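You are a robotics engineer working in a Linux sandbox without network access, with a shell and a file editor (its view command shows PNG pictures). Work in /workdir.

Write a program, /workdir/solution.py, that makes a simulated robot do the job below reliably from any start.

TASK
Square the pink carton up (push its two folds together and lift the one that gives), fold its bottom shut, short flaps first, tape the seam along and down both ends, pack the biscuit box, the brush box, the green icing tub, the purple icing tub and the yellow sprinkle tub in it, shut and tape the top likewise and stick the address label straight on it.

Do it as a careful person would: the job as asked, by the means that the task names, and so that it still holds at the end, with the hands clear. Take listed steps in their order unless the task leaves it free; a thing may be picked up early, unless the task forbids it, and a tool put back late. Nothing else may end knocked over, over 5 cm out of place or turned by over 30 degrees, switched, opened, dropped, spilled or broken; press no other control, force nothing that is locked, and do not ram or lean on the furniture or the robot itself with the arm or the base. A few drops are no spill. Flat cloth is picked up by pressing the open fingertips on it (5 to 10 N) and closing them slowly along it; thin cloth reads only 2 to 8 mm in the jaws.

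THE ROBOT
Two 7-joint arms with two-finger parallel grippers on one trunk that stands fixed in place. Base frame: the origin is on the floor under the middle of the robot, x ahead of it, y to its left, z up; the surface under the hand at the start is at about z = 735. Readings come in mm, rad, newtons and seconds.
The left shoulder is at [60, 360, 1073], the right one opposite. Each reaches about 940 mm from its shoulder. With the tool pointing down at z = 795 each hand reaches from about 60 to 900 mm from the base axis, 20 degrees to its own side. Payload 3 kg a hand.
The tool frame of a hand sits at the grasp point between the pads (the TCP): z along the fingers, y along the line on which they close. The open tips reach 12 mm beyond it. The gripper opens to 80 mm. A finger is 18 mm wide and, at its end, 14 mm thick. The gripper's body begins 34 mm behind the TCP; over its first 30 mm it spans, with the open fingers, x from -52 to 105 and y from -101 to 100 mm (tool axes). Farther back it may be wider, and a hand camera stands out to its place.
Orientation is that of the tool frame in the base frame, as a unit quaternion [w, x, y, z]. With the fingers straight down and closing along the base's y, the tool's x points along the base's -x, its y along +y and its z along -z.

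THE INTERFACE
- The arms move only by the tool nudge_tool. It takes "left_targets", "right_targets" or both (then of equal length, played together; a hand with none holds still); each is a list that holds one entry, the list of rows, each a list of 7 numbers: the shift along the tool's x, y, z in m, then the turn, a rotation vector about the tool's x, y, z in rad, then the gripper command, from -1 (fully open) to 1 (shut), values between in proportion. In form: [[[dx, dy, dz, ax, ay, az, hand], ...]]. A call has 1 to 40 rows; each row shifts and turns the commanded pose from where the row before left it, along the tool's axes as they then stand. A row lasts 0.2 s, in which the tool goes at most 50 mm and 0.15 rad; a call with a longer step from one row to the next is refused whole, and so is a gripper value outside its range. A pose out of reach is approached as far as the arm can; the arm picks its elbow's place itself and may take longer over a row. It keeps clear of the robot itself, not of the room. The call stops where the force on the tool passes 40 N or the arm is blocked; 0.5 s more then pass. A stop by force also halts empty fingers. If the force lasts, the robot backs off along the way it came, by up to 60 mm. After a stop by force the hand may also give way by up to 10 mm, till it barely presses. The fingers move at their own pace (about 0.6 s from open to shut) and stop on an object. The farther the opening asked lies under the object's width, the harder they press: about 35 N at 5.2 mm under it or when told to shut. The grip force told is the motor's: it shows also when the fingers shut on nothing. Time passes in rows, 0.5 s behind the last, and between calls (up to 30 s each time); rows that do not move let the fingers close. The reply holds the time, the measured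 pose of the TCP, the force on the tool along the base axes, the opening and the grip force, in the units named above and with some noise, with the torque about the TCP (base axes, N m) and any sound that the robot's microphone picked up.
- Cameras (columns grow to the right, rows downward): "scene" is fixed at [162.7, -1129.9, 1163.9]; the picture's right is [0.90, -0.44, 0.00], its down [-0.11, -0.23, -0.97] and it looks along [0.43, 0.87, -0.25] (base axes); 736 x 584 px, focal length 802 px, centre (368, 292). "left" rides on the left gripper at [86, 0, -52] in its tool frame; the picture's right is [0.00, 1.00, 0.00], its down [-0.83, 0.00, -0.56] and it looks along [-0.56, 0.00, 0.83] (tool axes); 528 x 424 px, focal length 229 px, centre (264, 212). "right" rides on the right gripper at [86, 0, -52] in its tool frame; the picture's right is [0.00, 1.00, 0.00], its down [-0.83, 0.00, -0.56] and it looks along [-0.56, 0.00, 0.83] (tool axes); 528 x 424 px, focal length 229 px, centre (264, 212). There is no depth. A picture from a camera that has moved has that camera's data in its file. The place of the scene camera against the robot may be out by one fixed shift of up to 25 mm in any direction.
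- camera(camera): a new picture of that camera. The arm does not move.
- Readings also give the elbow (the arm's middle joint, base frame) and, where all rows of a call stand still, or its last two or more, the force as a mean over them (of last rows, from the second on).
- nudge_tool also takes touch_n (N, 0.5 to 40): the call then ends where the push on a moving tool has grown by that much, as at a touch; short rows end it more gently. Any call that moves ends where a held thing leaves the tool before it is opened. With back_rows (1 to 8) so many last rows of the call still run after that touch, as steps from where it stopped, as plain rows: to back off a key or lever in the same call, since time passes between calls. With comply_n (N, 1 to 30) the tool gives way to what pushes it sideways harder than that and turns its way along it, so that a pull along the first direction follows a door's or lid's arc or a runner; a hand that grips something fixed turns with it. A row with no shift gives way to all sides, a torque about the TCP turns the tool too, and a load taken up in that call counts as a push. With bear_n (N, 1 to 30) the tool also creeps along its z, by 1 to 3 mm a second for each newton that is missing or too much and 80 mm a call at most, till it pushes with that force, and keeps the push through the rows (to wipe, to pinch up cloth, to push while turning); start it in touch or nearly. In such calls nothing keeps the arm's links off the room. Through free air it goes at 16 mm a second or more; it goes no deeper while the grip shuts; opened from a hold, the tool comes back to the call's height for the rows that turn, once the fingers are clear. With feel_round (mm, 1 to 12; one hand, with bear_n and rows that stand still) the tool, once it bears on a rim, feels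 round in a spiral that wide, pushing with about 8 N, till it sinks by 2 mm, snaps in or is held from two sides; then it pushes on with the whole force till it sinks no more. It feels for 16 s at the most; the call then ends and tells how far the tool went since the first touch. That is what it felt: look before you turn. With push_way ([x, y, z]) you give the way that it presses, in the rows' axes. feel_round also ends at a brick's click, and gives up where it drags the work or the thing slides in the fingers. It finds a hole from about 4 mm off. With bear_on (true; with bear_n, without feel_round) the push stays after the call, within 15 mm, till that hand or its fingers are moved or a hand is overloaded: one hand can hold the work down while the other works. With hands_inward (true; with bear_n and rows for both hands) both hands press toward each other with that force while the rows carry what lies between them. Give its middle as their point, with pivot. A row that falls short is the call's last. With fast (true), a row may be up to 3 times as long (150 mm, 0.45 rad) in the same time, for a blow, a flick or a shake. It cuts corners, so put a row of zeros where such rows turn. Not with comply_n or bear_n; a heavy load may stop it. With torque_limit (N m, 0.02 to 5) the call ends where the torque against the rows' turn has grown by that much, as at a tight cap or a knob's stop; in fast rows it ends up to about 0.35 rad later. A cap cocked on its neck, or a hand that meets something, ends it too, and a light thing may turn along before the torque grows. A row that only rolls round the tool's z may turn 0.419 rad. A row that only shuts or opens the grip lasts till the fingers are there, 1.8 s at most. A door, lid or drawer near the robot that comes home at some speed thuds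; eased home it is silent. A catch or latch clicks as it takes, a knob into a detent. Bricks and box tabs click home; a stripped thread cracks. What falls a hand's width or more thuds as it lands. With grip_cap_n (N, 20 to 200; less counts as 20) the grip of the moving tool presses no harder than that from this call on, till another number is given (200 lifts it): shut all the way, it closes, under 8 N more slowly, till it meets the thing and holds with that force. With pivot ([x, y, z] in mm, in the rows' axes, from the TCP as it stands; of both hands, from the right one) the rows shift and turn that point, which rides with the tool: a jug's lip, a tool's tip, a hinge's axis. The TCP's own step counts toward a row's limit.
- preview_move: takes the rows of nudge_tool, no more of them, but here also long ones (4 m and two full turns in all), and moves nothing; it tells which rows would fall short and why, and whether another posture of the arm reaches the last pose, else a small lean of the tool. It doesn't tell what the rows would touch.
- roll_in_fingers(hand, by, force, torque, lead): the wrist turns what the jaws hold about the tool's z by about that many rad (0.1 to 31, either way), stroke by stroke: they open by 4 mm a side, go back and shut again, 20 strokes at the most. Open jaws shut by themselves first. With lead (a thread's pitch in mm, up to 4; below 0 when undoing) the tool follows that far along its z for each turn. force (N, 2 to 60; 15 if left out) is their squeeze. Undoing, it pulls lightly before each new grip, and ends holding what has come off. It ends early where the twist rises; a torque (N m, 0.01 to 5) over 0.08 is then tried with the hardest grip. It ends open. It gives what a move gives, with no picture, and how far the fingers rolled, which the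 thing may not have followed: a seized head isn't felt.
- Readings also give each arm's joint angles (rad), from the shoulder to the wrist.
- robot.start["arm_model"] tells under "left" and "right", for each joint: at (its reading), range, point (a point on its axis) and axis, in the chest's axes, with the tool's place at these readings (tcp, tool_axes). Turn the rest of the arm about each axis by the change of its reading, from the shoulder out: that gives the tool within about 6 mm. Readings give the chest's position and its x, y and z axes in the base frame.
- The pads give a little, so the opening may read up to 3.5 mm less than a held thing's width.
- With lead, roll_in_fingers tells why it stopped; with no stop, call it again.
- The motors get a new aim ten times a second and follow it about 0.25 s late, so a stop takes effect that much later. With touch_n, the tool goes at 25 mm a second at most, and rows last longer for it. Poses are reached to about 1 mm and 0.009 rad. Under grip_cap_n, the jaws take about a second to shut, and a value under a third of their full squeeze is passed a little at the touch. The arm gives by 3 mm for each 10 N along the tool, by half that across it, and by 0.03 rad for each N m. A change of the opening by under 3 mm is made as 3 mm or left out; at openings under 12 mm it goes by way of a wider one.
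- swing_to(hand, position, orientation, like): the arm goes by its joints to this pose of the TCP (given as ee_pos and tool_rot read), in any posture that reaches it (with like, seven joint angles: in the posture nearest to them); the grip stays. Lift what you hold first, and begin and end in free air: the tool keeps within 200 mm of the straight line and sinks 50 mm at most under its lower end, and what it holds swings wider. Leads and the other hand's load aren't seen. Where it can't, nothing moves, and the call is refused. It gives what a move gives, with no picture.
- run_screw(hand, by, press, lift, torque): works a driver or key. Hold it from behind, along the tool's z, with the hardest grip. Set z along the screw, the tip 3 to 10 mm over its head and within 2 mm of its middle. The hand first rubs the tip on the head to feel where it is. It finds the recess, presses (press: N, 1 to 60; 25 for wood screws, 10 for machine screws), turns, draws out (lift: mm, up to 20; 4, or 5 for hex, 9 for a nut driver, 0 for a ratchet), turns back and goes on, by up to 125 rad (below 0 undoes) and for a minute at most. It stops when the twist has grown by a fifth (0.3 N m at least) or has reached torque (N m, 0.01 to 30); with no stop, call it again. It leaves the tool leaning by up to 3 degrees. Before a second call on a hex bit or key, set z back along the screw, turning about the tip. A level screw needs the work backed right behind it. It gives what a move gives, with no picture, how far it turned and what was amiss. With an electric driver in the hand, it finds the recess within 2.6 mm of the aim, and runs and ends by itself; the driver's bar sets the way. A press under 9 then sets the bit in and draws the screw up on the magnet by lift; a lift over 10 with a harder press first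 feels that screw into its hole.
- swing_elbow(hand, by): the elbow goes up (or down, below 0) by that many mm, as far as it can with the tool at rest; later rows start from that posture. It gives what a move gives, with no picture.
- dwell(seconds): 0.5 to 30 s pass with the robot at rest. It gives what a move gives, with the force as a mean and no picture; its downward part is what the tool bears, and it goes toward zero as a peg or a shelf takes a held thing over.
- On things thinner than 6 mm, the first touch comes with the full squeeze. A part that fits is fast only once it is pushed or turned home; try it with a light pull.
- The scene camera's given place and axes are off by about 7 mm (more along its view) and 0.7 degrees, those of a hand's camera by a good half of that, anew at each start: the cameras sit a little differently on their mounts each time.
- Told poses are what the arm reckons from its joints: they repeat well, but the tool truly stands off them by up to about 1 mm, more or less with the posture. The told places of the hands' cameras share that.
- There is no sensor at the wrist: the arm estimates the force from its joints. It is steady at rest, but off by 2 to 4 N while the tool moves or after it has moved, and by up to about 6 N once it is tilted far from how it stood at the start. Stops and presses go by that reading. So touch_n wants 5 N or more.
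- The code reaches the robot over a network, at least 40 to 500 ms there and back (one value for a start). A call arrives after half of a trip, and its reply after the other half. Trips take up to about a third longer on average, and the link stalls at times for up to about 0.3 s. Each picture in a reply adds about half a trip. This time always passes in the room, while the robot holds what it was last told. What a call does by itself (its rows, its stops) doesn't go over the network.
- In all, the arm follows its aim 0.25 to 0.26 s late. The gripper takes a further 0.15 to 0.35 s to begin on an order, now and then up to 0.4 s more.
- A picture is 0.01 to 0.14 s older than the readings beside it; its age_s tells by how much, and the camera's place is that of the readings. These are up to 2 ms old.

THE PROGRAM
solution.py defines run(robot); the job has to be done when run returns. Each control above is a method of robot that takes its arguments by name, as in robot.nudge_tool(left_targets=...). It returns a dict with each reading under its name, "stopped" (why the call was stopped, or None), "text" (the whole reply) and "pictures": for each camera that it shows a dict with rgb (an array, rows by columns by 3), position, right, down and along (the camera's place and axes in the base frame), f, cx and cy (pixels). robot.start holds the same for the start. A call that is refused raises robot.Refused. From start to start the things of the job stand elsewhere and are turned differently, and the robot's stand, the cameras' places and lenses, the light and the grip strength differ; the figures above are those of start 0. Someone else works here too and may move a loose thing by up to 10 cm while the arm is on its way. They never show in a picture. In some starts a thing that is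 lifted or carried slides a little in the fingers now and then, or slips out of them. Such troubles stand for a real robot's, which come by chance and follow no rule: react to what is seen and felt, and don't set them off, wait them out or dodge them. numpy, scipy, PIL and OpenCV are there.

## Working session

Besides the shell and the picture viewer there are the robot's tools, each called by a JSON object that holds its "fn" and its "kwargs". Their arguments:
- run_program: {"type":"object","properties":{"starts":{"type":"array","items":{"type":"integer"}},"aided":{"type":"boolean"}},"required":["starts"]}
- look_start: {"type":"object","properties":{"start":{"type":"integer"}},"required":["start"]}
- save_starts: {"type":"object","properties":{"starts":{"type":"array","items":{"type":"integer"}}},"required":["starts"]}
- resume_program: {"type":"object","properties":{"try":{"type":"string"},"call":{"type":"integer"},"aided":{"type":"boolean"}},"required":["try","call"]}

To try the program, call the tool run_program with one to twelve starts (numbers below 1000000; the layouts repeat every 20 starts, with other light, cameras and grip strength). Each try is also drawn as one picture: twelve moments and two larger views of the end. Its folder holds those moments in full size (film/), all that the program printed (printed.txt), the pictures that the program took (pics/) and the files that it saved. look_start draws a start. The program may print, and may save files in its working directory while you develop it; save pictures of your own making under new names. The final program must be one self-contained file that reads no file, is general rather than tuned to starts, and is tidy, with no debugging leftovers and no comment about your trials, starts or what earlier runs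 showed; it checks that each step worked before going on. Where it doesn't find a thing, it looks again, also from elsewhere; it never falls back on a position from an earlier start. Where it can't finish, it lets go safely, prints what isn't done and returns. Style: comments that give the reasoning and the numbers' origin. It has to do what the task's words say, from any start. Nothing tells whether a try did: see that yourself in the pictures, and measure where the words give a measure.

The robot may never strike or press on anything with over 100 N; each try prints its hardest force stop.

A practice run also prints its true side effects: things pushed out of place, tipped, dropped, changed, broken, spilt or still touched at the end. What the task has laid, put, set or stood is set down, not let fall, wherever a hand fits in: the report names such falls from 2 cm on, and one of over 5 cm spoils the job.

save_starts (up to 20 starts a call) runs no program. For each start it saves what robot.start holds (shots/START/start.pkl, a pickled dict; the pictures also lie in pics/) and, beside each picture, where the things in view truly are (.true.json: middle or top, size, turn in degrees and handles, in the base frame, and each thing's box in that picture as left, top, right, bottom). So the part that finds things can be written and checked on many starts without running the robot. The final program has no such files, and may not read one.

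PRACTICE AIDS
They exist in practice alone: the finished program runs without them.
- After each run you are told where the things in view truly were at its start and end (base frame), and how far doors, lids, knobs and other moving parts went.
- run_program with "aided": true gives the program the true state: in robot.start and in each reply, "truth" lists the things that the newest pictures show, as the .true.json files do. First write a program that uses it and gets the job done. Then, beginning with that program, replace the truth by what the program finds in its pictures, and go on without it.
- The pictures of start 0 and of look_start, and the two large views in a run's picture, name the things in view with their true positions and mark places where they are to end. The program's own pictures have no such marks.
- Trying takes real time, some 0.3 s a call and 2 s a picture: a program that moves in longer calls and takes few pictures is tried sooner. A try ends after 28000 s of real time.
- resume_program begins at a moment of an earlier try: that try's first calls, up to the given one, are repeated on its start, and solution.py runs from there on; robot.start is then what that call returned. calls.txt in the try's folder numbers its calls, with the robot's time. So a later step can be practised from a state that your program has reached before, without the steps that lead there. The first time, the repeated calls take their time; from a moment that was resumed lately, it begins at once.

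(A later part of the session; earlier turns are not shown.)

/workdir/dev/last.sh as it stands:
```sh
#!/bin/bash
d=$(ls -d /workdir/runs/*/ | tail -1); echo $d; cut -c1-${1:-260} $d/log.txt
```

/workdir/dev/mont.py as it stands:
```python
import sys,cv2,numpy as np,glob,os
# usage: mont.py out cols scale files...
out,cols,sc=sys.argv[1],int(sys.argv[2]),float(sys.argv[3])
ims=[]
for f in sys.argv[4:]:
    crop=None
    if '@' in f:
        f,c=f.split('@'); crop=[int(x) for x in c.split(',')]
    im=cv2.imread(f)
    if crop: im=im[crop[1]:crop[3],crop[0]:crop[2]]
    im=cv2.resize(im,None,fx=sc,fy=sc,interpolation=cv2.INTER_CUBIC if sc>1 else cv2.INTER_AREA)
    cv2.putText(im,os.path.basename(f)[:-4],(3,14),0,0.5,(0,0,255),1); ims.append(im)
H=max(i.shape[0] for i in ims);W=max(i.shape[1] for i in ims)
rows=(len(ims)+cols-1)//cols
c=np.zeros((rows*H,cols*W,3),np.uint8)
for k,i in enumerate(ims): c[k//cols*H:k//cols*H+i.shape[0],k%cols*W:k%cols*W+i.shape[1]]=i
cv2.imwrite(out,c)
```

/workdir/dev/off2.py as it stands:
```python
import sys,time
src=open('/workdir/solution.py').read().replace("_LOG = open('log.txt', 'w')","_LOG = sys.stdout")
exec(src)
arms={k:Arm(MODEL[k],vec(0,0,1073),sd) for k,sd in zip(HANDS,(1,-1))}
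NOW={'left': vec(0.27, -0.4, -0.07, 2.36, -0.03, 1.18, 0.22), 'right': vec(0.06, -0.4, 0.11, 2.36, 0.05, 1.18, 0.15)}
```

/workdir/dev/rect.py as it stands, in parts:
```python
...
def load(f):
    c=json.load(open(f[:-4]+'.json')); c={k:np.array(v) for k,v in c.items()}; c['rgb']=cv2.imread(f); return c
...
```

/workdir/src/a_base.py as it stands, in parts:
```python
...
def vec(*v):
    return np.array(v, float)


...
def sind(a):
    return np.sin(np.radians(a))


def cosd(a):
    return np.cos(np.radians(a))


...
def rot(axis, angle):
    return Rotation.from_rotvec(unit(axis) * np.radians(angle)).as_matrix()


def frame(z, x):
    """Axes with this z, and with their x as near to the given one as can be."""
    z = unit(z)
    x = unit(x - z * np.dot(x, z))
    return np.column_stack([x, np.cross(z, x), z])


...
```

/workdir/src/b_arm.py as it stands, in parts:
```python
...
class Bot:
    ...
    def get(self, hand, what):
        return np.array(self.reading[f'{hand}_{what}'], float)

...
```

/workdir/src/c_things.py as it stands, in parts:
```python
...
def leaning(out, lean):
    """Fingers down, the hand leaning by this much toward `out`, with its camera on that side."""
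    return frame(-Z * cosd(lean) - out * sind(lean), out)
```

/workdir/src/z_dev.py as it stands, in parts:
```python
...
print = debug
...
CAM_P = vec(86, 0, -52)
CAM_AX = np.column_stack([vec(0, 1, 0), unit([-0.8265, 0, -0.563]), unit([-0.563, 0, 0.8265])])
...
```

```bash
cd /workdir; dev/last.sh 200; d=$(ls -d runs/*/ | tail -1); python3 dev/mont.py v/m.png 2 1.4 $(ls ${d}pics/*left.png | tail -2)
```

```text
/workdir/runs/053_start4/
box [484.5 -38.4 911.5] 93.0 tilt 90 z 861.0 bbf=90.4 bw=92.6 fbf=90.3 lbf=90.8 lw=87.4 rbf=91.8 rw=87.4
   >> heard: rip, rip
  cmd [100.   11.5  10.    0. ] is [100.2  15.    0.7] tq -0.04 F [ 2.1  0.1 12.7] w 22.1 L [ 0.1  0.  -0.5] {'rip': 2}
  cmd [98. 24. 82.  0.] is [99.6 18.6 -0.9] tq 0.36 F [ 0.  -2.6 -2.7] w 21.8 L [-0.4 -0.6 -1.1] {'rip': 2}
ready left 0.08 [0.23, 0.55, 0.45, 1.45, 0.08, 1.37, -2.12]
 #7 t=273.7 L[544.7 -46.9 928.3] F[-2.7  1.5 17.7] w79.5 g0 | R[468.8 234.9 990.5] F[ 0.4 -1.  -5.2] w21.8 g24
box [485.5 -39.4 911.5] 93.0 tilt 90 z 861.0 bbf=90.4 bw=92.6 fbf=90.3 lbf=90.8 lw=87.4 rbf=91.8 rw=87.4
   gun in hand [42.8 17.2  1.2] [-50.7  -0.2   0.1] -88.0 90
  cmd [130.  -7.  82.   0.] is [131.7 -10.7  -1.3] tq 0.39 F [ 1.  -1.6 -4.8] w 21.8 L [-2.6  1.1 17.5] {'rip': 2}
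  cmd [128.5  -7.   82.    0. ] is [130.6 -10.9  -1.2] tq 0.39 F [-0.3  0.1 -3.4] w 21.8 L [-2.4  1.1 17.4] {}
  cmd [127.  -7.  82.   0.] is [128.7 -10.9  -1.2] tq 0.39 F [ 0.  -0.4 -3. ] w 21.8 L [-2.5  1.1 17.5] {}
  cmd [125.5  -7.   82.    0. ] is [127.5 -11.5  -1.5] tq 0.41 F [ 0.4 -0.2 -2.4] w 21.8 L [-2.5  1.3 17.6] {}
  cmd [124.  -7.  82.   0.] is [125.8 -10.8  -1.2] tq 0.46 F [ 1.6 -1.  -2.4] w 21.8 L [-2.4  1.1 17.5] {}
  cmd [122.5  -7.   82.    0. ] is [124.7 -11.2  -1.3] tq 0.45 F [ 0.8 -0.4 -2.6] w 21.8 L [-2.4  1.1 17.7] {}
  cmd [121.  -7.  82.   0.] is [124.  -12.4  -1.3] tq 0.59 F [ 0.3  2.8 -3.7] w 21.8 L [-2.2  0.9 17.4] {}
   >> heard: rip
  cmd [119.5  -7.   82.    0. ] is [123.7 -12.4  -1.6] tq 0.69 F [ 0.8  4.  -2.7] w 21.8 L [-1.6  0.2 17.1] {'rip': 1}
   >> heard: rip
  cmd [119. -18.  82.   0.] is [123.1 -23.1  -1.8] tq 0.66 F [-0.2  4.1 -3. ] w 22.1 L [-1.8 -0.1 16.8] {'rip': 2}
  cmd [118.5 -28.   82.    0. ] is [122.9 -33.2  -1.7] tq 0.64 F [ 2.   6.7 -3.1] w 22.1 L [-1.9 -0.9 17. ] {'rip': 2}
   >> heard: rip
  cmd [118. -38.  82.   0.] is [122.4 -43.   -2.6] tq 0.67 F [ 2.1  5.6 -2.5] w 22.1 L [-1.8 -1.4 17. ] {'rip': 3}
  cmd [117.5 -48.   82.    0. ] is [122.  -53.6  -2.9] tq 0.72 F [ 0.1  7.3 -3.3] w 22.1 L [-1.8 -1.8 16.9] {'rip': 3}
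   gun in hand [42.6 16.8  1.2] [-51.   -0.1  -0.2] -88.0 90
  cmd [116.5 -48.   70.    0. ] is [120.1 -54.2  -2.4] tq 0.69 F [ 0.2  3.3 -3.3] w 22.1 L [-1.8 -1.8 16.9] {}
  cmd [116.5 -48.   60.    0. ] is [118.9 -53.5  -2.2] tq 0.68 F [ 0.2  2.1 -4.2] w 22.1 L [-1.8 -1.7 16.9] {}
  cmd [116.5 -48.   50.    0. ] is [118.  -52.2  -1.7] tq 0.53 F [ 0.7 -0.4 -3.3] w 22.1 L [-2.  -1.5 16.8] {}
  cmd [116.5 -48.   45.    0. ] is [117.5 -52.2  -1.5] tq 0.46 F [ 1.2 -2.3 -2.6] w 22.1 L [-1.9 -1.5 17. ] {}
  cmd [116.5 -48.   42.    0. ] is [117.7 -52.5  -2. ] tq 0.27 F [-0.5 -0.3 -4. ] w 22.1 L [-2.  -1.4 17.1] {}
   >> heard: snap
  cmd [116.5 -48.   39.    0. ] is [118.6 -52.2  -2.7] tq 0.60 F [ 0.7  1.4 -4.3] w 22.1 L [-1.9 -1.4 17. ] {'snap': 1}
   gun in hand [42.6 15.9  1.4] [-51.1   1.1  -0.6] -89.0 89
  cmd [135. -48.  45.   0.] is [136.6 -52.3  -2.1] tq 0.40 F [-0.1 -1.3 -3.4] w 22.1 L [-1.8 -1.6 17.1] {'snap': 1}
  cmd [150. -48.  45.   0.] is [151.7 -52.5  -2.1] tq 0.33 F [ 1.  -0.7 -2.9] w 22.1 L [-1.9 -1.6 16.9] {'snap': 1}
ready left 0.10 [-0.13, -0.12, 0.02, 1.88, 0.0, 1.39, -0.12]
  cmd [-190.  130.    0.    0.] is [-189.6  125.    -0.5] tq 0.05 F [ 1.4  0.5 -3.8] w 22.1 L [-0.9 -0.5  0. ] {'snap': 1}
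box [485.5 -40.3 911.5] 93.0 tilt 90 z 861.0 bbf=90.3 bw=92.5 fbf=90.2 lbf=90.8 rbf=91.7 rw=87.5
ready left 0.44 [-0.13, 0.32, -0.01, 2.5, 1.5, 1.62, 0.32]
```

View /workdir/v/m.png

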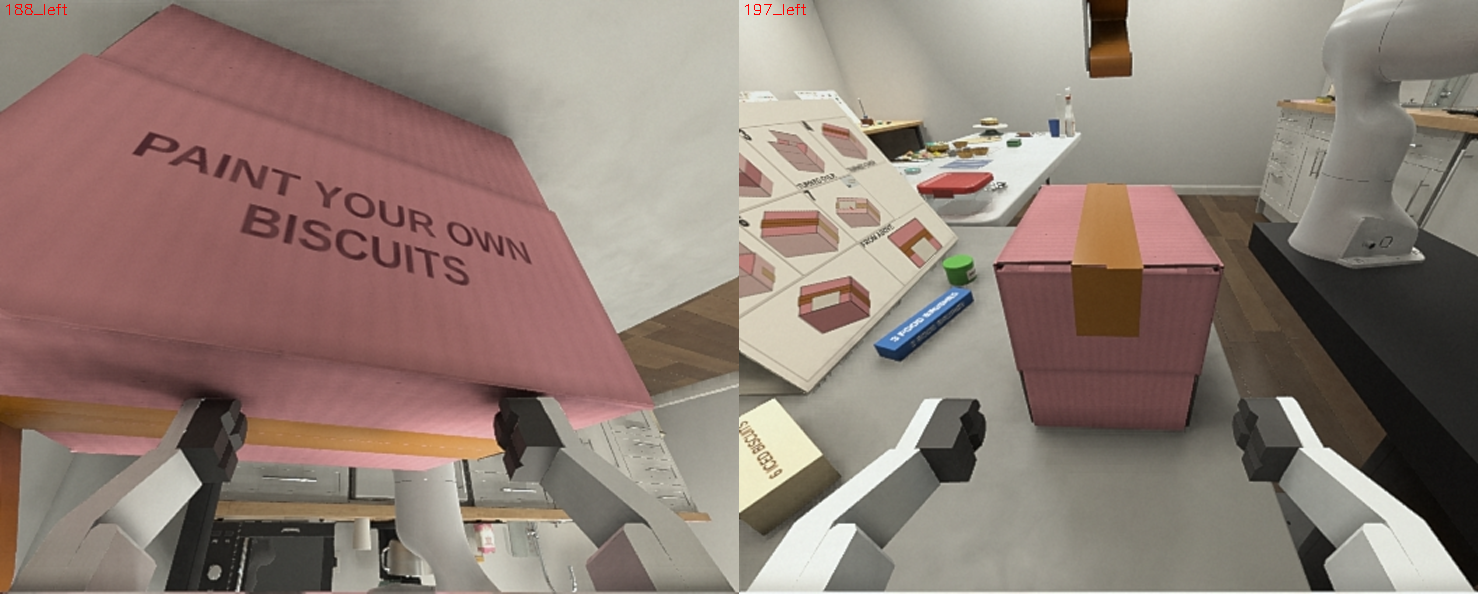

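```bash
cd /workdir; cat dev/truths.py; python3 - <<'EOF'
import json,glob
for s in range(20):
    T={}
    for f in sorted(glob.glob(f'shots/{s}/pics/*.true.json')):
        d=json.load(open(f)); d=d if isinstance(d,list) else d.get('things',d)
        for t in d: T[t['name']]=t
    if s==0: print(list(T)); print(T['address label'], T['red tape gun'], T['pink carton'])
    g=lambda n: ('%4d,%4d,%4d'%(*T[n]['centre'][:2],T[n]['yaw']) if n in T else ' '*14)
    print(s,'|'.join(g(n) for n in ('pink carton','biscuit box','brush box','green icing tub','purple icing tub','yellow sprinkle tub','address label','red tape gun')))
EOF
cat dev/stand0.py dev/e11.py
```

```text
import json,glob
def things(i):
    seen={}
    for f in sorted(glob.glob(f'/workdir/shots/{i}/pics/000_*.true.json')):
        for t in json.load(open(f))['things']: seen[t['name']]=t
    return seen
def carton(i):
    T=things(i)
    if 'pink carton' in T: c=T['pink carton']; return A(*c['centre']),c['yaw']
    w=T.get('pink carton back wall') 
    v=-A(*w['axis'])*np.sign(-w['axis'][0]); u=np.cross(v,Z)
    return A(*w['centre'][:2],737)-u*150, round(float(np.degrees(np.arctan2(u[1],u[0]))))
['pink carton', 'biscuit box', 'pink carton inside', 'brush box', 'green icing tub', 'purple icing tub', 'yellow sprinkle tub', 'address label', 'pink carton back wall', 'pink carton right wall', 'pink carton back bottom flap', 'pink carton right bottom flap', 'pink carton back top flap', 'pink carton right top flap', 'red tape gun', 'pink carton front bottom flap']
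{'name': 'address label', 'centre': [811.0, 202.0, 810.0], 'size': [76.0, 114.0, 0.0], 'yaw': -84.0, 'tilt': 0, 'foot_top_z': [809.0, 811.0], 'box': [316, 254, 387, 269]} {'name': 'red tape gun', 'centre': [636.0, -384.0, 764.0], 'size': [307.0, 125.0, 58.0], 'yaw': 3.0, 'tilt': 0, 'foot_top_z': [735.0, 793.0], 'handles': [[544.0, -407.0, 764.0]], 'box': [321, 372, 565, 465]} {'name': 'pink carton', 'centre': [586.0, -56.0, 737.0], 'size': [210.0, 101.0, 4.0], 'yaw': -108.0, 'tilt': 0, 'foot_top_z': [735.0, 738.0]}
0  586, -56,-108| 786,  44, -62| 792,-124, -71| 752,-253, -94| 564, 355, -59| 658, 207, 125| 811, 202, -84| 636,-384,   3
1  438,  55, -83| 682,  77,   6| 627, 212,   7| 692,  -3,  65| 405, 297,  -7| 390, 446, 109| 575, 345,-108| 519,-265,  13
2  515, 115, -90| 782, 221,-108| 704,  -9, -72| 723,-145, 170| 518, 286,-159| 407, 414, -58| 630, 345, -90| 554,-286,  10
3               | 783, 119,  71| 743,-155,-101| 659,-251,-113| 682, 390,-175| 530, 249,  26| 728, 268, -99| 611,-379,   4
4  505,  48, -88| 765, 119, -30| 735, -85,-105| 747,-213, -69| 537, 416, -84| 409, 281, -60| 744, 262, -62| 541,-348,   9
5  582,  13, -93| 791, 118,  52| 781, -79, -85| 745,-205, -90| 542, 406, -15| 443, 236,-104| 642, 274, -82| 594,-317,   4
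6  400,  35, -95| 680,  30,-112| 573,-107,  69| 527,-233,  -3| 413, 226,-148| 327, 216,-175| 560, 237, -67|              
7  511, -37, -99| 737,  85,-171| 689, -72,-107| 684,-264, -84| 487, 361,  73| 449, 212,  30| 636, 270,-117| 531,-378,   3
8  482,  47, -64| 813,  81, 113| 711,  24, -96| 657,-261,-125| 635, 215,  71| 439, 226, 100| 726, 233, -98| 562,-398,   9
9  492,  -9,-101| 481, 167, 172| 648,-118, -92| 659,-236, -72| 345, 348, 124| 465, 302, -63| 590, 284, -53|              
10  496,   6, -77| 721,  78, 157| 739, -78, -86| 715,-246, -58| 460, 202,-175| 556, 318, 103| 662, 273, -82|              
11  644,  20, -98| 847,  70, -22| 799, -85,-105| 801,-210, -62| 530, 242,  12| 503, 333, 116| 695, 291, -97| 638,-387,   6
12  548,  70, -80| 745,  45, -90| 736,-158, -98| 635,-241, -98| 547, 243, 167| 845,  29,  88| 770, 215, -86|              
13  526, -19,-106| 769,  68,  90| 716, -93,-103| 666,-256, -68| 544, 392,-146| 416, 156, 120| 711, 234, -64|              
14  415,  15, -90| 661,  51, 150| 590,-120, -90| 623,-237, -70| 318, 321, -89| 319, 161, 170| 530, 245, -90| 454,-386,  10
15  465,  27, -71| 791, 139, -87| 687,-148, -91| 700,  18,-162| 416, 316,  66| 632, 316, 151| 619, 203, -93|              
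16  503,  76,-100| 702, 145,  80| 689, -49, -99| 655,-196, -29| 492, 252,  63| 506, 416, -74| 665, 294,-102|              
17  644,  42, -99| 807,  80,-101| 803, -70,-102| 792,-231, -81| 619, 228,  41| 535, 241,  32| 748, 240, -72| 677,-358,   8
18  507, -26, -92| 736, 146,  76| 713,-104, -96| 726,-247,  -1| 403, 214, -36| 437, 345, -63| 551, 240,-113| 560,-368,   6
19  490,  55, -81| 749,  93, 101| 660, 215, 176| 748, -41,  87| 399, 284,-175| 519, 215, -54| 601, 339, -76|              
def standup_ways(o, u, C2, yaw2, peak=131, V=-32, ll=45, lr=45):
    """o: front wall centre on the table; C2: where the carton is to stand; yaw2: its u there. Returns lists of (left, right) poses."""
    v = np.cross(Z, u)
    e = lambda a: u * cosd(a) + Z * sind(a)
    def L(p, lean):
        R = frame(e(lean - 90), -e(lean)); return p - R @ A(-9, 0, 12.4), R
    def Rr(p, lean):
        R = frame(e(-90 - lean), -e(180 - lean)); return p - R @ A(-9, 0, 12.4), R
    P = lambda uu, z: o * A(1, 1, 0) + u * uu + v * V + Z * z
    def state(th, beta, mid, ll, lr, ov, T=np.eye(3)):
        d = 210 * e(beta - th / 2) + 150 * e(beta + th / 2); n = unit(d)
        l, r = L(-d / 2 + n * ov, ll), Rr(d / 2 - n * ov, lr)
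        return (mid + T @ l[0], T @ l[1]), (mid + T @ r[0], T @ r[1])
    ontable = lambda th, ll, lr, ov: state(th, th / 2, P(-105, 737.5) + (210 * e(0) + 150 * e(th)) / 2, ll, lr, ov)
    arc = lambda th, ov: Rr(P(105 + 150 * cosd(th) - ov, 739.5 + 150 * sind(th)), 5)
    W = {}
    W['over'] = [(L(P(-115, 900), 4), Rr(P(264, 900), 5))]
    W['near'] = [(L(P(-115, 760), 4), Rr(P(264, 760), 5))]
    W['down'] = [(L(P(-115, 737), 4), Rr(P(264, 745), 5))]
    pushed = L(P(-94, 737), 4)
    W['push'] = [(pushed, Rr(P(244, 745), 5))]
    W['crack'] = [(pushed, arc(th, 11)) for th in (4, 6, 8)]
    W['open'] = [ontable(12, 4, 5, 10), ontable(16, 4, 5, 9), ontable(20, 4, 5, 8)]
    W['lift'] = [state(20, 6, P(73, 800), 4, 5, 8), state(20, 0, P(73, 850), 20, 20, 8), state(20, 0, P(73, 925), 45, 45, 8)]
    mid0 = P(73, 925); mid1 = A(C2[0], C2[1], 925)
    dyaw = yaw2 - (np.degrees(np.arctan2(u[1], u[0])) - 45)
    T = lambda k: rot(Z, dyaw * k) @ rot(u, -90)
    W['turn'] = [state(20, 0, mid0 + (mid1 - mid0) * k, 45, 45, 8, rot(u, -90 * k)) for k in np.linspace(0, 1, 11)]
    W['square'] = [state(th, 0, mid1.copy(), 45, 45, ov, T(k)) for th, ov, k in ((30, 6, 0), (40, 4.5, .1), (50, 3.5, .3), (60, 3, .5), (75, 2.5, .75), (90, 2, 1))]
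    mid1[2] = 735 + 126 - V + 3
    W['bend'] = [state(th, 0, mid1.copy(), ll, lr, 2, T(1)) for th in (90, 100, 110, 120, peak - 2)]
    mid1[2] -= 3
    W['free'] = [state(th, 0, mid1.copy(), ll, lr, 2, T(1)) for th in (peak - 2, 115, 100, 85, 70)]
    l, r = W['free'][-1]
    W['away'] = [tuple((p - R[:, 2] * 15 + Z * z, R) for p, R in (l, r)) for z in (0, 150)]
    return W
def run(robot):
    b = Bot(robot)
    c = b.truth['pink carton']; o = A(*c['centre']); u = A(cosd(c['yaw']), sind(c['yaw']), 0)
    W = standup_ways(o, u, A(455, -10, 0), -105, peak=133, V=-35)
    w = sum(W.values(), [])
    for j, h in enumerate(HANDS): ready(b, h, [x[j] for x in w], 0)
    both(b, W['near']); both(b, W['down'], step=10); st(b)
    both(b, W['push'], step=5, still=3); st(b)
    both(b, W['crack'], step=3, still=2); st(b); angles(b)
    both(b, W['open'], step=4, still=2); st(b); angles(b)
    both(b, W['lift'], step=6, turn=0.05, still=2); st(b); angles(b)
    both(b, W['turn'], step=10, turn=0.06, still=2); st(b); angles(b)
    both(b, W['square'], step=6, turn=0.06, still=2); st(b); angles(b)
    both(b, W['bend'], step=6, still=2); st(b); angles(b)
    both(b, W['free'], step=4); both(b, W['away'], step=20); angles(b)
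    home(b)
    C, a, n = box_truth(b)
    if C[2] < 900: return
    splay_long(b, C, a, n); home(b)
    C, a, n = box_truth(b)
    ways = {}
    for h, d in (('left', -a), ('right', a)):
        H = C + d * 105 - Z * 3
        w = [flap_pose(H, d, phi, r, 15) for phi, r in ((0, 68), (15, 68), (30, 67), (45, 66), (60, 65), (75, 63), (90, 60), (105, 58), (120, 56), (135, 54))]
        ways[h] = [(w[0][0] + d * 12 + Z * 90, w[0][1]), (w[0][0] + d * 12, w[0][1])] + w
        ready(b, h, ways[h])
    b.path({h: ways[h][1:2] for h in HANDS}, step=15); st(b)
    for i in range(2, 12):
        b.path({h: ways[h][i:i + 1] for h in HANDS}, step=6, still=2); st(b); box_truth(b)
    b.path({h: [(ways[h][-1][0] + Z * 150, None)] for h in HANDS}, step=10); st(b); box_truth(b)
    home(b)
```

```bash
cd /workdir; ls runs/051_start4/pics/*.png | head -3; python3 dev/mont.py v/m.png 2 3.2 runs/050_start4/pics/198_scene.png@150,0,450,200 runs/050_start4/pics/049_scene.png@150,50,450,250 runs/050_start4/pics/209_scene.png@250,130,560,400 runs/050_start4/pics/075_scene.png@150,0,480,220; cat dev/rect.py
```

```text
runs/051_start4/pics/095_scene.png
runs/051_start4/pics/096_left.png
runs/051_start4/pics/097_right.png
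import sys,cv2,numpy as np,json
def load(f):
    c=json.load(open(f[:-4]+'.json')); c={k:np.array(v) for k,v in c.items()}; c['rgb']=cv2.imread(f); return c
def proj(c,P):
    d=np.asarray(P,float)-c['position']; z=d@c['along']
    return np.stack([c['cx']+c['f']*(d@c['right'])/z-0.5, c['cy']+c['f']*(d@c['down'])/z-0.5],-1)
def rect(c,o,u,v,ur,vr,s,grid=10):
    o,u,v=map(lambda a:np.array(a,float),(o,u,v))
    U,V=np.meshgrid(np.arange(ur[0],ur[1],1/s),np.arange(vr[1],vr[0],-1/s))
    px=proj(c,o+U[...,None]*u+V[...,None]*v).astype(np.float32)
    im=cv2.remap(c['rgb'],px[...,0],px[...,1],cv2.INTER_CUBIC)
    if grid:
        ov=im.copy()
        for a in range(int(np.ceil(ur[0]/grid))*grid,int(ur[1]),grid):
            x=int((a-ur[0])*s); cv2.line(ov,(x,0),(x,im.shape[0]),(255,255,0),1); cv2.putText(im,str(a),(x+1,10),0,0.35,(255,0,0),1);cv2.putText(ov,str(a),(x+1,10),0,0.35,(255,0,0),1)
        for a in range(int(np.ceil(vr[0]/grid))*grid,int(vr[1]),grid):
            y=int((vr[1]-a)*s); cv2.line(ov,(0,y),(im.shape[1],y),(255,255,0),1); cv2.putText(im,str(a),(0,y-1),0,0.35,(255,0,0),1);cv2.putText(ov,str(a),(0,y-1),0,0.35,(255,0,0),1)
        im=cv2.addWeighted(im,0.7,ov,0.3,0)
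    return im
```

View /workdir/v/m.png

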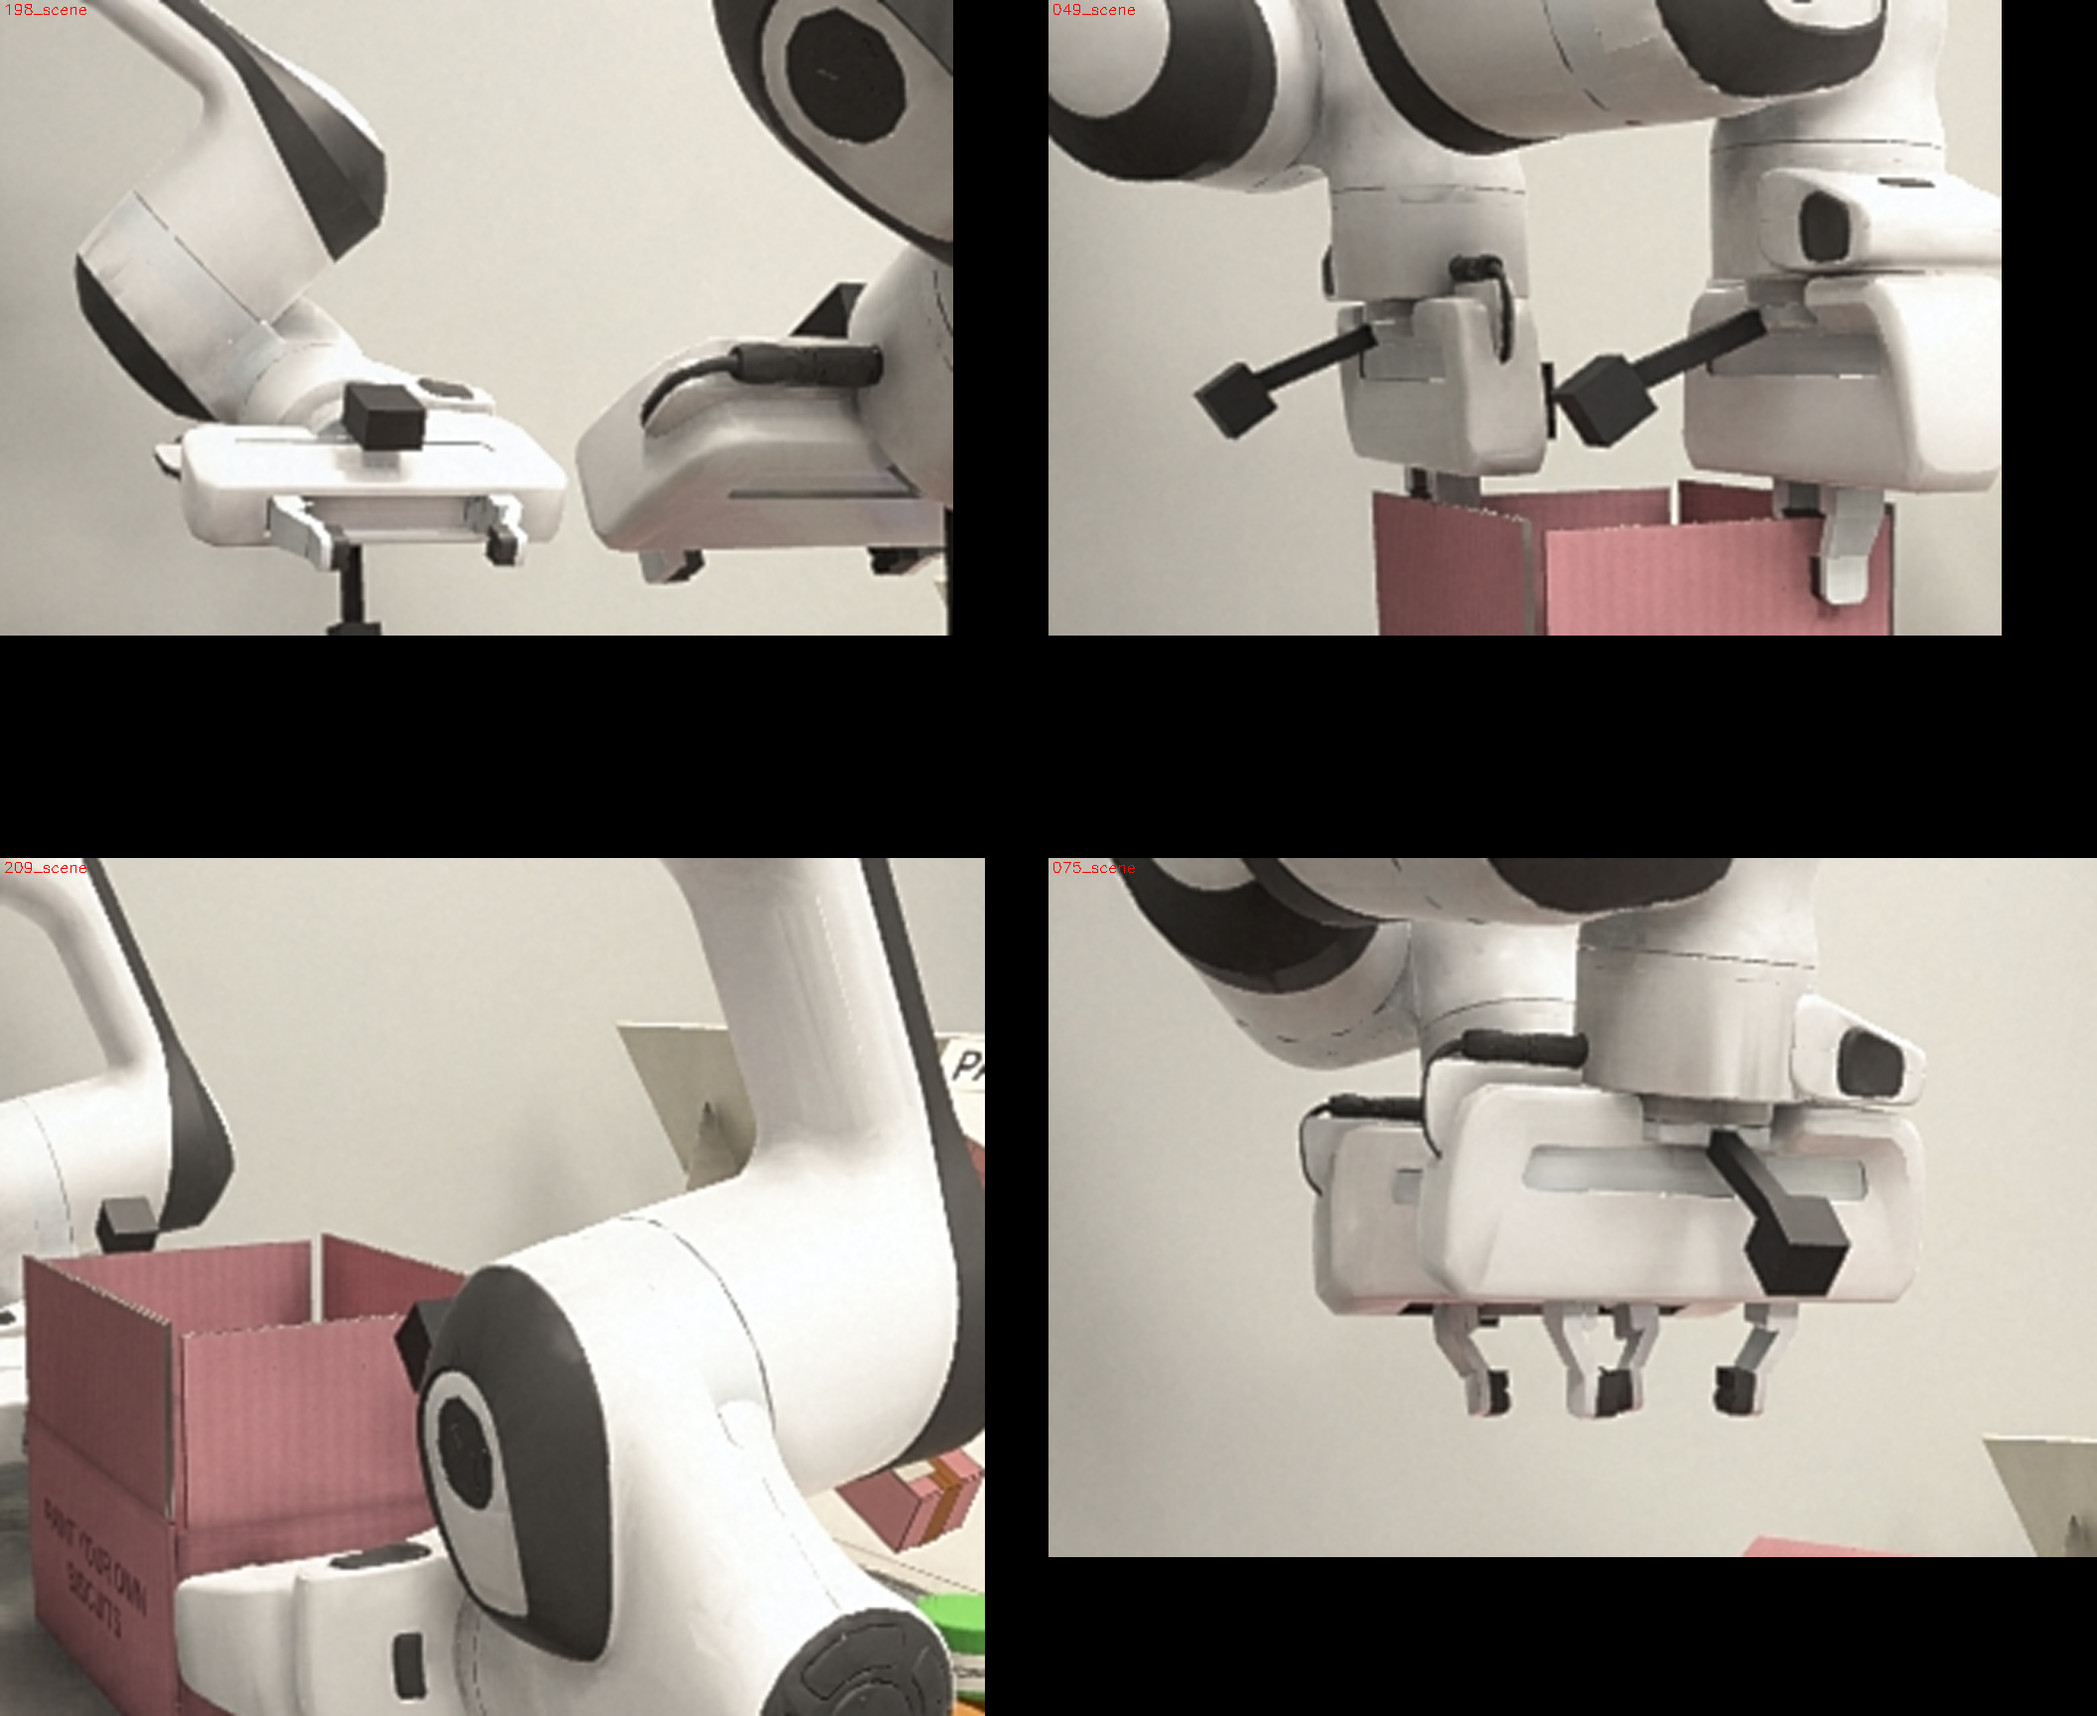

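```bash
cd /workdir; cat > dev/dip.py <<'EOF'
exec(open('/workdir/dev/off2.py').read())
from scipy.spatial import cKDTree
def boxpts(lo,hi,d=4):
    g=np.meshgrid(*[np.linspace(a,b,int((b-a)/d)+2) for a,b in zip(lo,hi)]); return np.stack([x.ravel() for x in g],1)
body=boxpts((-1,-101,-100),(1,101,-34),4)[:, 1:]; body=np.unique(body,axis=0)
hw=lambda y,z: np.minimum(20+(-34-z)*0.3,32)-6*(np.abs(y)/101)**2*np.minimum(1,(-34-z)/40)
P=[np.c_[k*hw(body[:,0],body[:,1]),body] for k in (-1,-.5,0,.5,1)]
cam=boxpts((-17,-13,-24),(17,13,2),4)@CAM_AX.T+CAM_P
P+=[cam,boxpts((-52,-19,-88),(-48,19,-51)),np.array([[44*cosd(a),44*sind(a),z] for a in range(0,360,8) for z in range(-200,-100,8)]),boxpts((-25,-80,-135),(25,-40,-105),8)]
P=np.vstack(P); print(cam.min(0),cam.max(0))
def carton(al_short,al_long):
    pts=[]
    for out,half,span,a,z0 in ((X,105,75,al_short,836),(-X,105,75,al_short,836),(Y,75,105,al_long,839),(-Y,75,105,al_long,839)):
        t=np.cross(Z,out)
        for u in np.arange(-span,span+1,3):
            for z in np.arange(741,z0+2,3): pts.append(out*half+t*u+Z*z)
            for r in np.arange(0,76,3): pts.append(out*(half+r*sind(a))+t*u+Z*(z0+2+r*cosd(a)))
    return np.array(pts)
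def tub(al,ac): return np.array([[al+r*cosd(a),ac+r*sind(a),777] for a in range(0,360,10) for r in (8,16,24)])
if __name__=='__main__':
  for sp in (45,55):
    C=carton(sp,sp)
    for ac in (0,15,30):
        tree=cKDTree(np.vstack([C,tub(-36,30),tub(-36,-30)])); res=[]
        for al in (18,22,26,30):
          for th in (10,13,16,19,22):
            for lam in (5,10,15,20,25,30):
                R=rot(Y,-th)@leaning(-Y,lam)@rot(Z,180); R=rot(Y,-th)@frame(-Z*cosd(lam)+Y*sind(lam),Y)
                for z in (790,793,796):
                    Q=P@R.T+vec(al,ac,z); d=tree.query(Q)[0]; k=d.argmin(); res.append((round(d.min(),1),al,th,lam,z,P[k].round().tolist()))
        res.sort(reverse=True)
        print(sp,ac)
        for z in (790,793,796): print('   ',[r for r in res if r[4]==z][:3])
EOF
python3 dev/dip.py
```

```text
[ 74.1 -17.  -79.2] [110.3  17.  -43. ]
45 0
    [(np.float64(2.2), 18, 16, 15, 790, [96.0, -17.0, -43.0]), (np.float64(1.4), 30, 19, 15, 790, [96.0, -17.0, -43.0]), (np.float64(1.4), 26, 16, 15, 790, [-21.0, 101.0, -38.0])]
    [(np.float64(3.7), 18, 16, 15, 793, [96.0, -17.0, -43.0]), (np.float64(2.5), 22, 19, 15, 793, [96.0, -17.0, -43.0]), (np.float64(2.5), 22, 16, 15, 793, [-20.0, 101.0, -34.0])]
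    [(np.float64(5.7), 18, 16, 15, 796, [-13.0, -101.0, -81.0]), (np.float64(4.6), 22, 16, 15, 796, [-20.0, 101.0, -34.0]), (np.float64(4.4), 22, 19, 15, 796, [96.0, -17.0, -43.0])]
45 15
    [(np.float64(2.7), 26, 22, 25, 790, [26.0, -101.0, -92.0]), (np.float64(1.4), 26, 19, 25, 790, [-20.0, 97.0, -34.0]), (np.float64(1.3), 22, 19, 25, 790, [-20.0, 101.0, -34.0])]
    [(np.float64(3.6), 26, 22, 25, 793, [0.0, -101.0, -100.0]), (np.float64(2.9), 22, 19, 25, 793, [-20.0, 101.0, -34.0]), (np.float64(2.6), 30, 22, 25, 793, [-20.0, 101.0, -34.0])]
    [(np.float64(4.8), 26, 22, 25, 796, [26.0, -101.0, -84.0]), (np.float64(4.8), 22, 19, 25, 796, [-20.0, 101.0, -34.0]), (np.float64(4.6), 30, 22, 25, 796, [-20.0, 101.0, -34.0])]
45 30
    [(np.float64(1.8), 26, 22, 30, 790, [-20.0, 101.0, -34.0]), (np.float64(1.5), 30, 22, 5, 790, [89.0, 17.0, -79.0]), (np.float64(1.4), 22, 19, 30, 790, [-20.0, 97.0, -34.0])]
    [(np.float64(2.9), 26, 22, 30, 793, [-20.0, 101.0, -34.0]), (np.float64(1.5), 30, 22, 30, 793, [-20.0, 101.0, -34.0]), (np.float64(1.3), 22, 19, 30, 793, [-20.0, 101.0, -34.0])]
    [(np.float64(4.8), 26, 22, 30, 796, [-20.0, 101.0, -34.0]), (np.float64(2.8), 22, 19, 30, 796, [-20.0, 101.0, -34.0]), (np.float64(2.4), 18, 16, 25, 796, [96.0, -17.0, -43.0])]
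55 0
    [(np.float64(3.4), 18, 16, 15, 790, [96.0, -17.0, -43.0]), (np.float64(2.0), 30, 19, 15, 790, [96.0, -17.0, -43.0]), (np.float64(1.9), 22, 16, 15, 790, [-20.0, 101.0, -34.0])]
    [(np.float64(4.8), 18, 16, 15, 793, [26.0, -101.0, -73.0]), (np.float64(4.4), 30, 19, 15, 793, [96.0, -17.0, -43.0]), (np.float64(4.4), 22, 16, 15, 793, [-20.0, 101.0, -34.0])]
    [(np.float64(6.6), 22, 16, 15, 796, [-20.0, 101.0, -34.0]), (np.float64(6.5), 30, 19, 15, 796, [96.0, -17.0, -43.0]), (np.float64(6.4), 26, 19, 15, 796, [96.0, -17.0, -43.0])]
55 15
    [(np.float64(2.7), 26, 22, 25, 790, [26.0, -101.0, -92.0]), (np.float64(2.4), 22, 19, 25, 790, [-20.0, 101.0, -34.0]), (np.float64(2.3), 26, 19, 20, 790, [-20.0, 101.0, -34.0])]
    [(np.float64(4.9), 30, 22, 25, 793, [-20.0, -85.0, -34.0]), (np.float64(4.4), 22, 19, 25, 793, [0.0, -101.0, -92.0]), (np.float64(4.3), 26, 19, 20, 793, [96.0, -17.0, -43.0])]
    [(np.float64(6.7), 26, 19, 20, 796, [96.0, -17.0, -43.0]), (np.float64(5.9), 30, 22, 25, 796, [-52.0, -19.0, -88.0]), (np.float64(5.7), 18, 16, 20, 796, [-26.0, -101.0, -88.0])]
55 30
    [(np.float64(2.5), 26, 22, 30, 790, [13.0, -101.0, -100.0]), (np.float64(2.0), 22, 19, 25, 790, [96.0, -17.0, -43.0]), (np.float64(1.8), 30, 22, 30, 790, [-20.0, 101.0, -34.0])]
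    [(np.float64(4.4), 22, 19, 25, 793, [0.0, -101.0, -92.0]), (np.float64(3.8), 26, 22, 30, 793, [13.0, -101.0, -96.0]), (np.float64(2.8), 30, 22, 30, 793, [-20.0, 101.0, -34.0])]
    [(np.float64(5.4), 22, 19, 25, 796, [26.0, -101.0, -77.0]), (np.float64(5.1), 30, 22, 30, 796, [-20.0, 101.0, -34.0]), (np.float64(5.0), 26, 22, 30, 796, [26.0, -101.0, -88.0])]
```

```bash
cd /workdir; ls; ls src dev runs | head -150; wc -l src/*.py
```

```text
__pycache__
dev
pics
runs
shots
solution.py
src
start0
v
dev:
b.sh
dip.py
e1.py
e10.py
e11.py
e12.py
e13.py
e14.py
e15.py
e16.py
e17.py
e18.py
e2.py
e20.py
e21.py
e22.py
e23.py
e3.py
e4.py
e5.py
e6.py
e7.py
e8.py
e9.py
flap0.py
gun0.py
kin.py
kin2.py
last.sh
lib0.py
maps.py
model0.py
mont.py
move0.py
off.py
off2.py
pic.sh
plan0.py
rect.py
scan1.py
stand0.py
truths.py

runs:
002_start0
003_start0
004_start18
005_start4
006_start4
007_start4
008_start4
009_start4
010_start4
011_start4
012_start4
013_start4
014_start4
015_start2
016_start4
017_start4
018_start4
019_start4
020_start4
021_start4
022_start4
023_start4
024_start4
025_start4
026_start4
027_start4
028_start4
029_start4
030_start4
031_start4
032_start4
033_start4
034_start4
035_start4
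036_start4
037_start4
038_start4
039_start4
040_start4
041_start4
042_start4
043_start4
044_start4
045_start4
046_start4
047_start4
048_start4
049_start4
050_start4
051_start4
052_start4
053_start4

src:
a_base.py
b_arm.py
c_things.py
d_truth.py
f_flaps.py
g_carry.py
h_tape.py
z_dev.py
   88 src/a_base.py
  240 src/b_arm.py
   36 src/c_things.py
   31 src/d_truth.py
   77 src/f_flaps.py
   79 src/g_carry.py
  131 src/h_tape.py
   42 src/z_dev.py
  724 total
```

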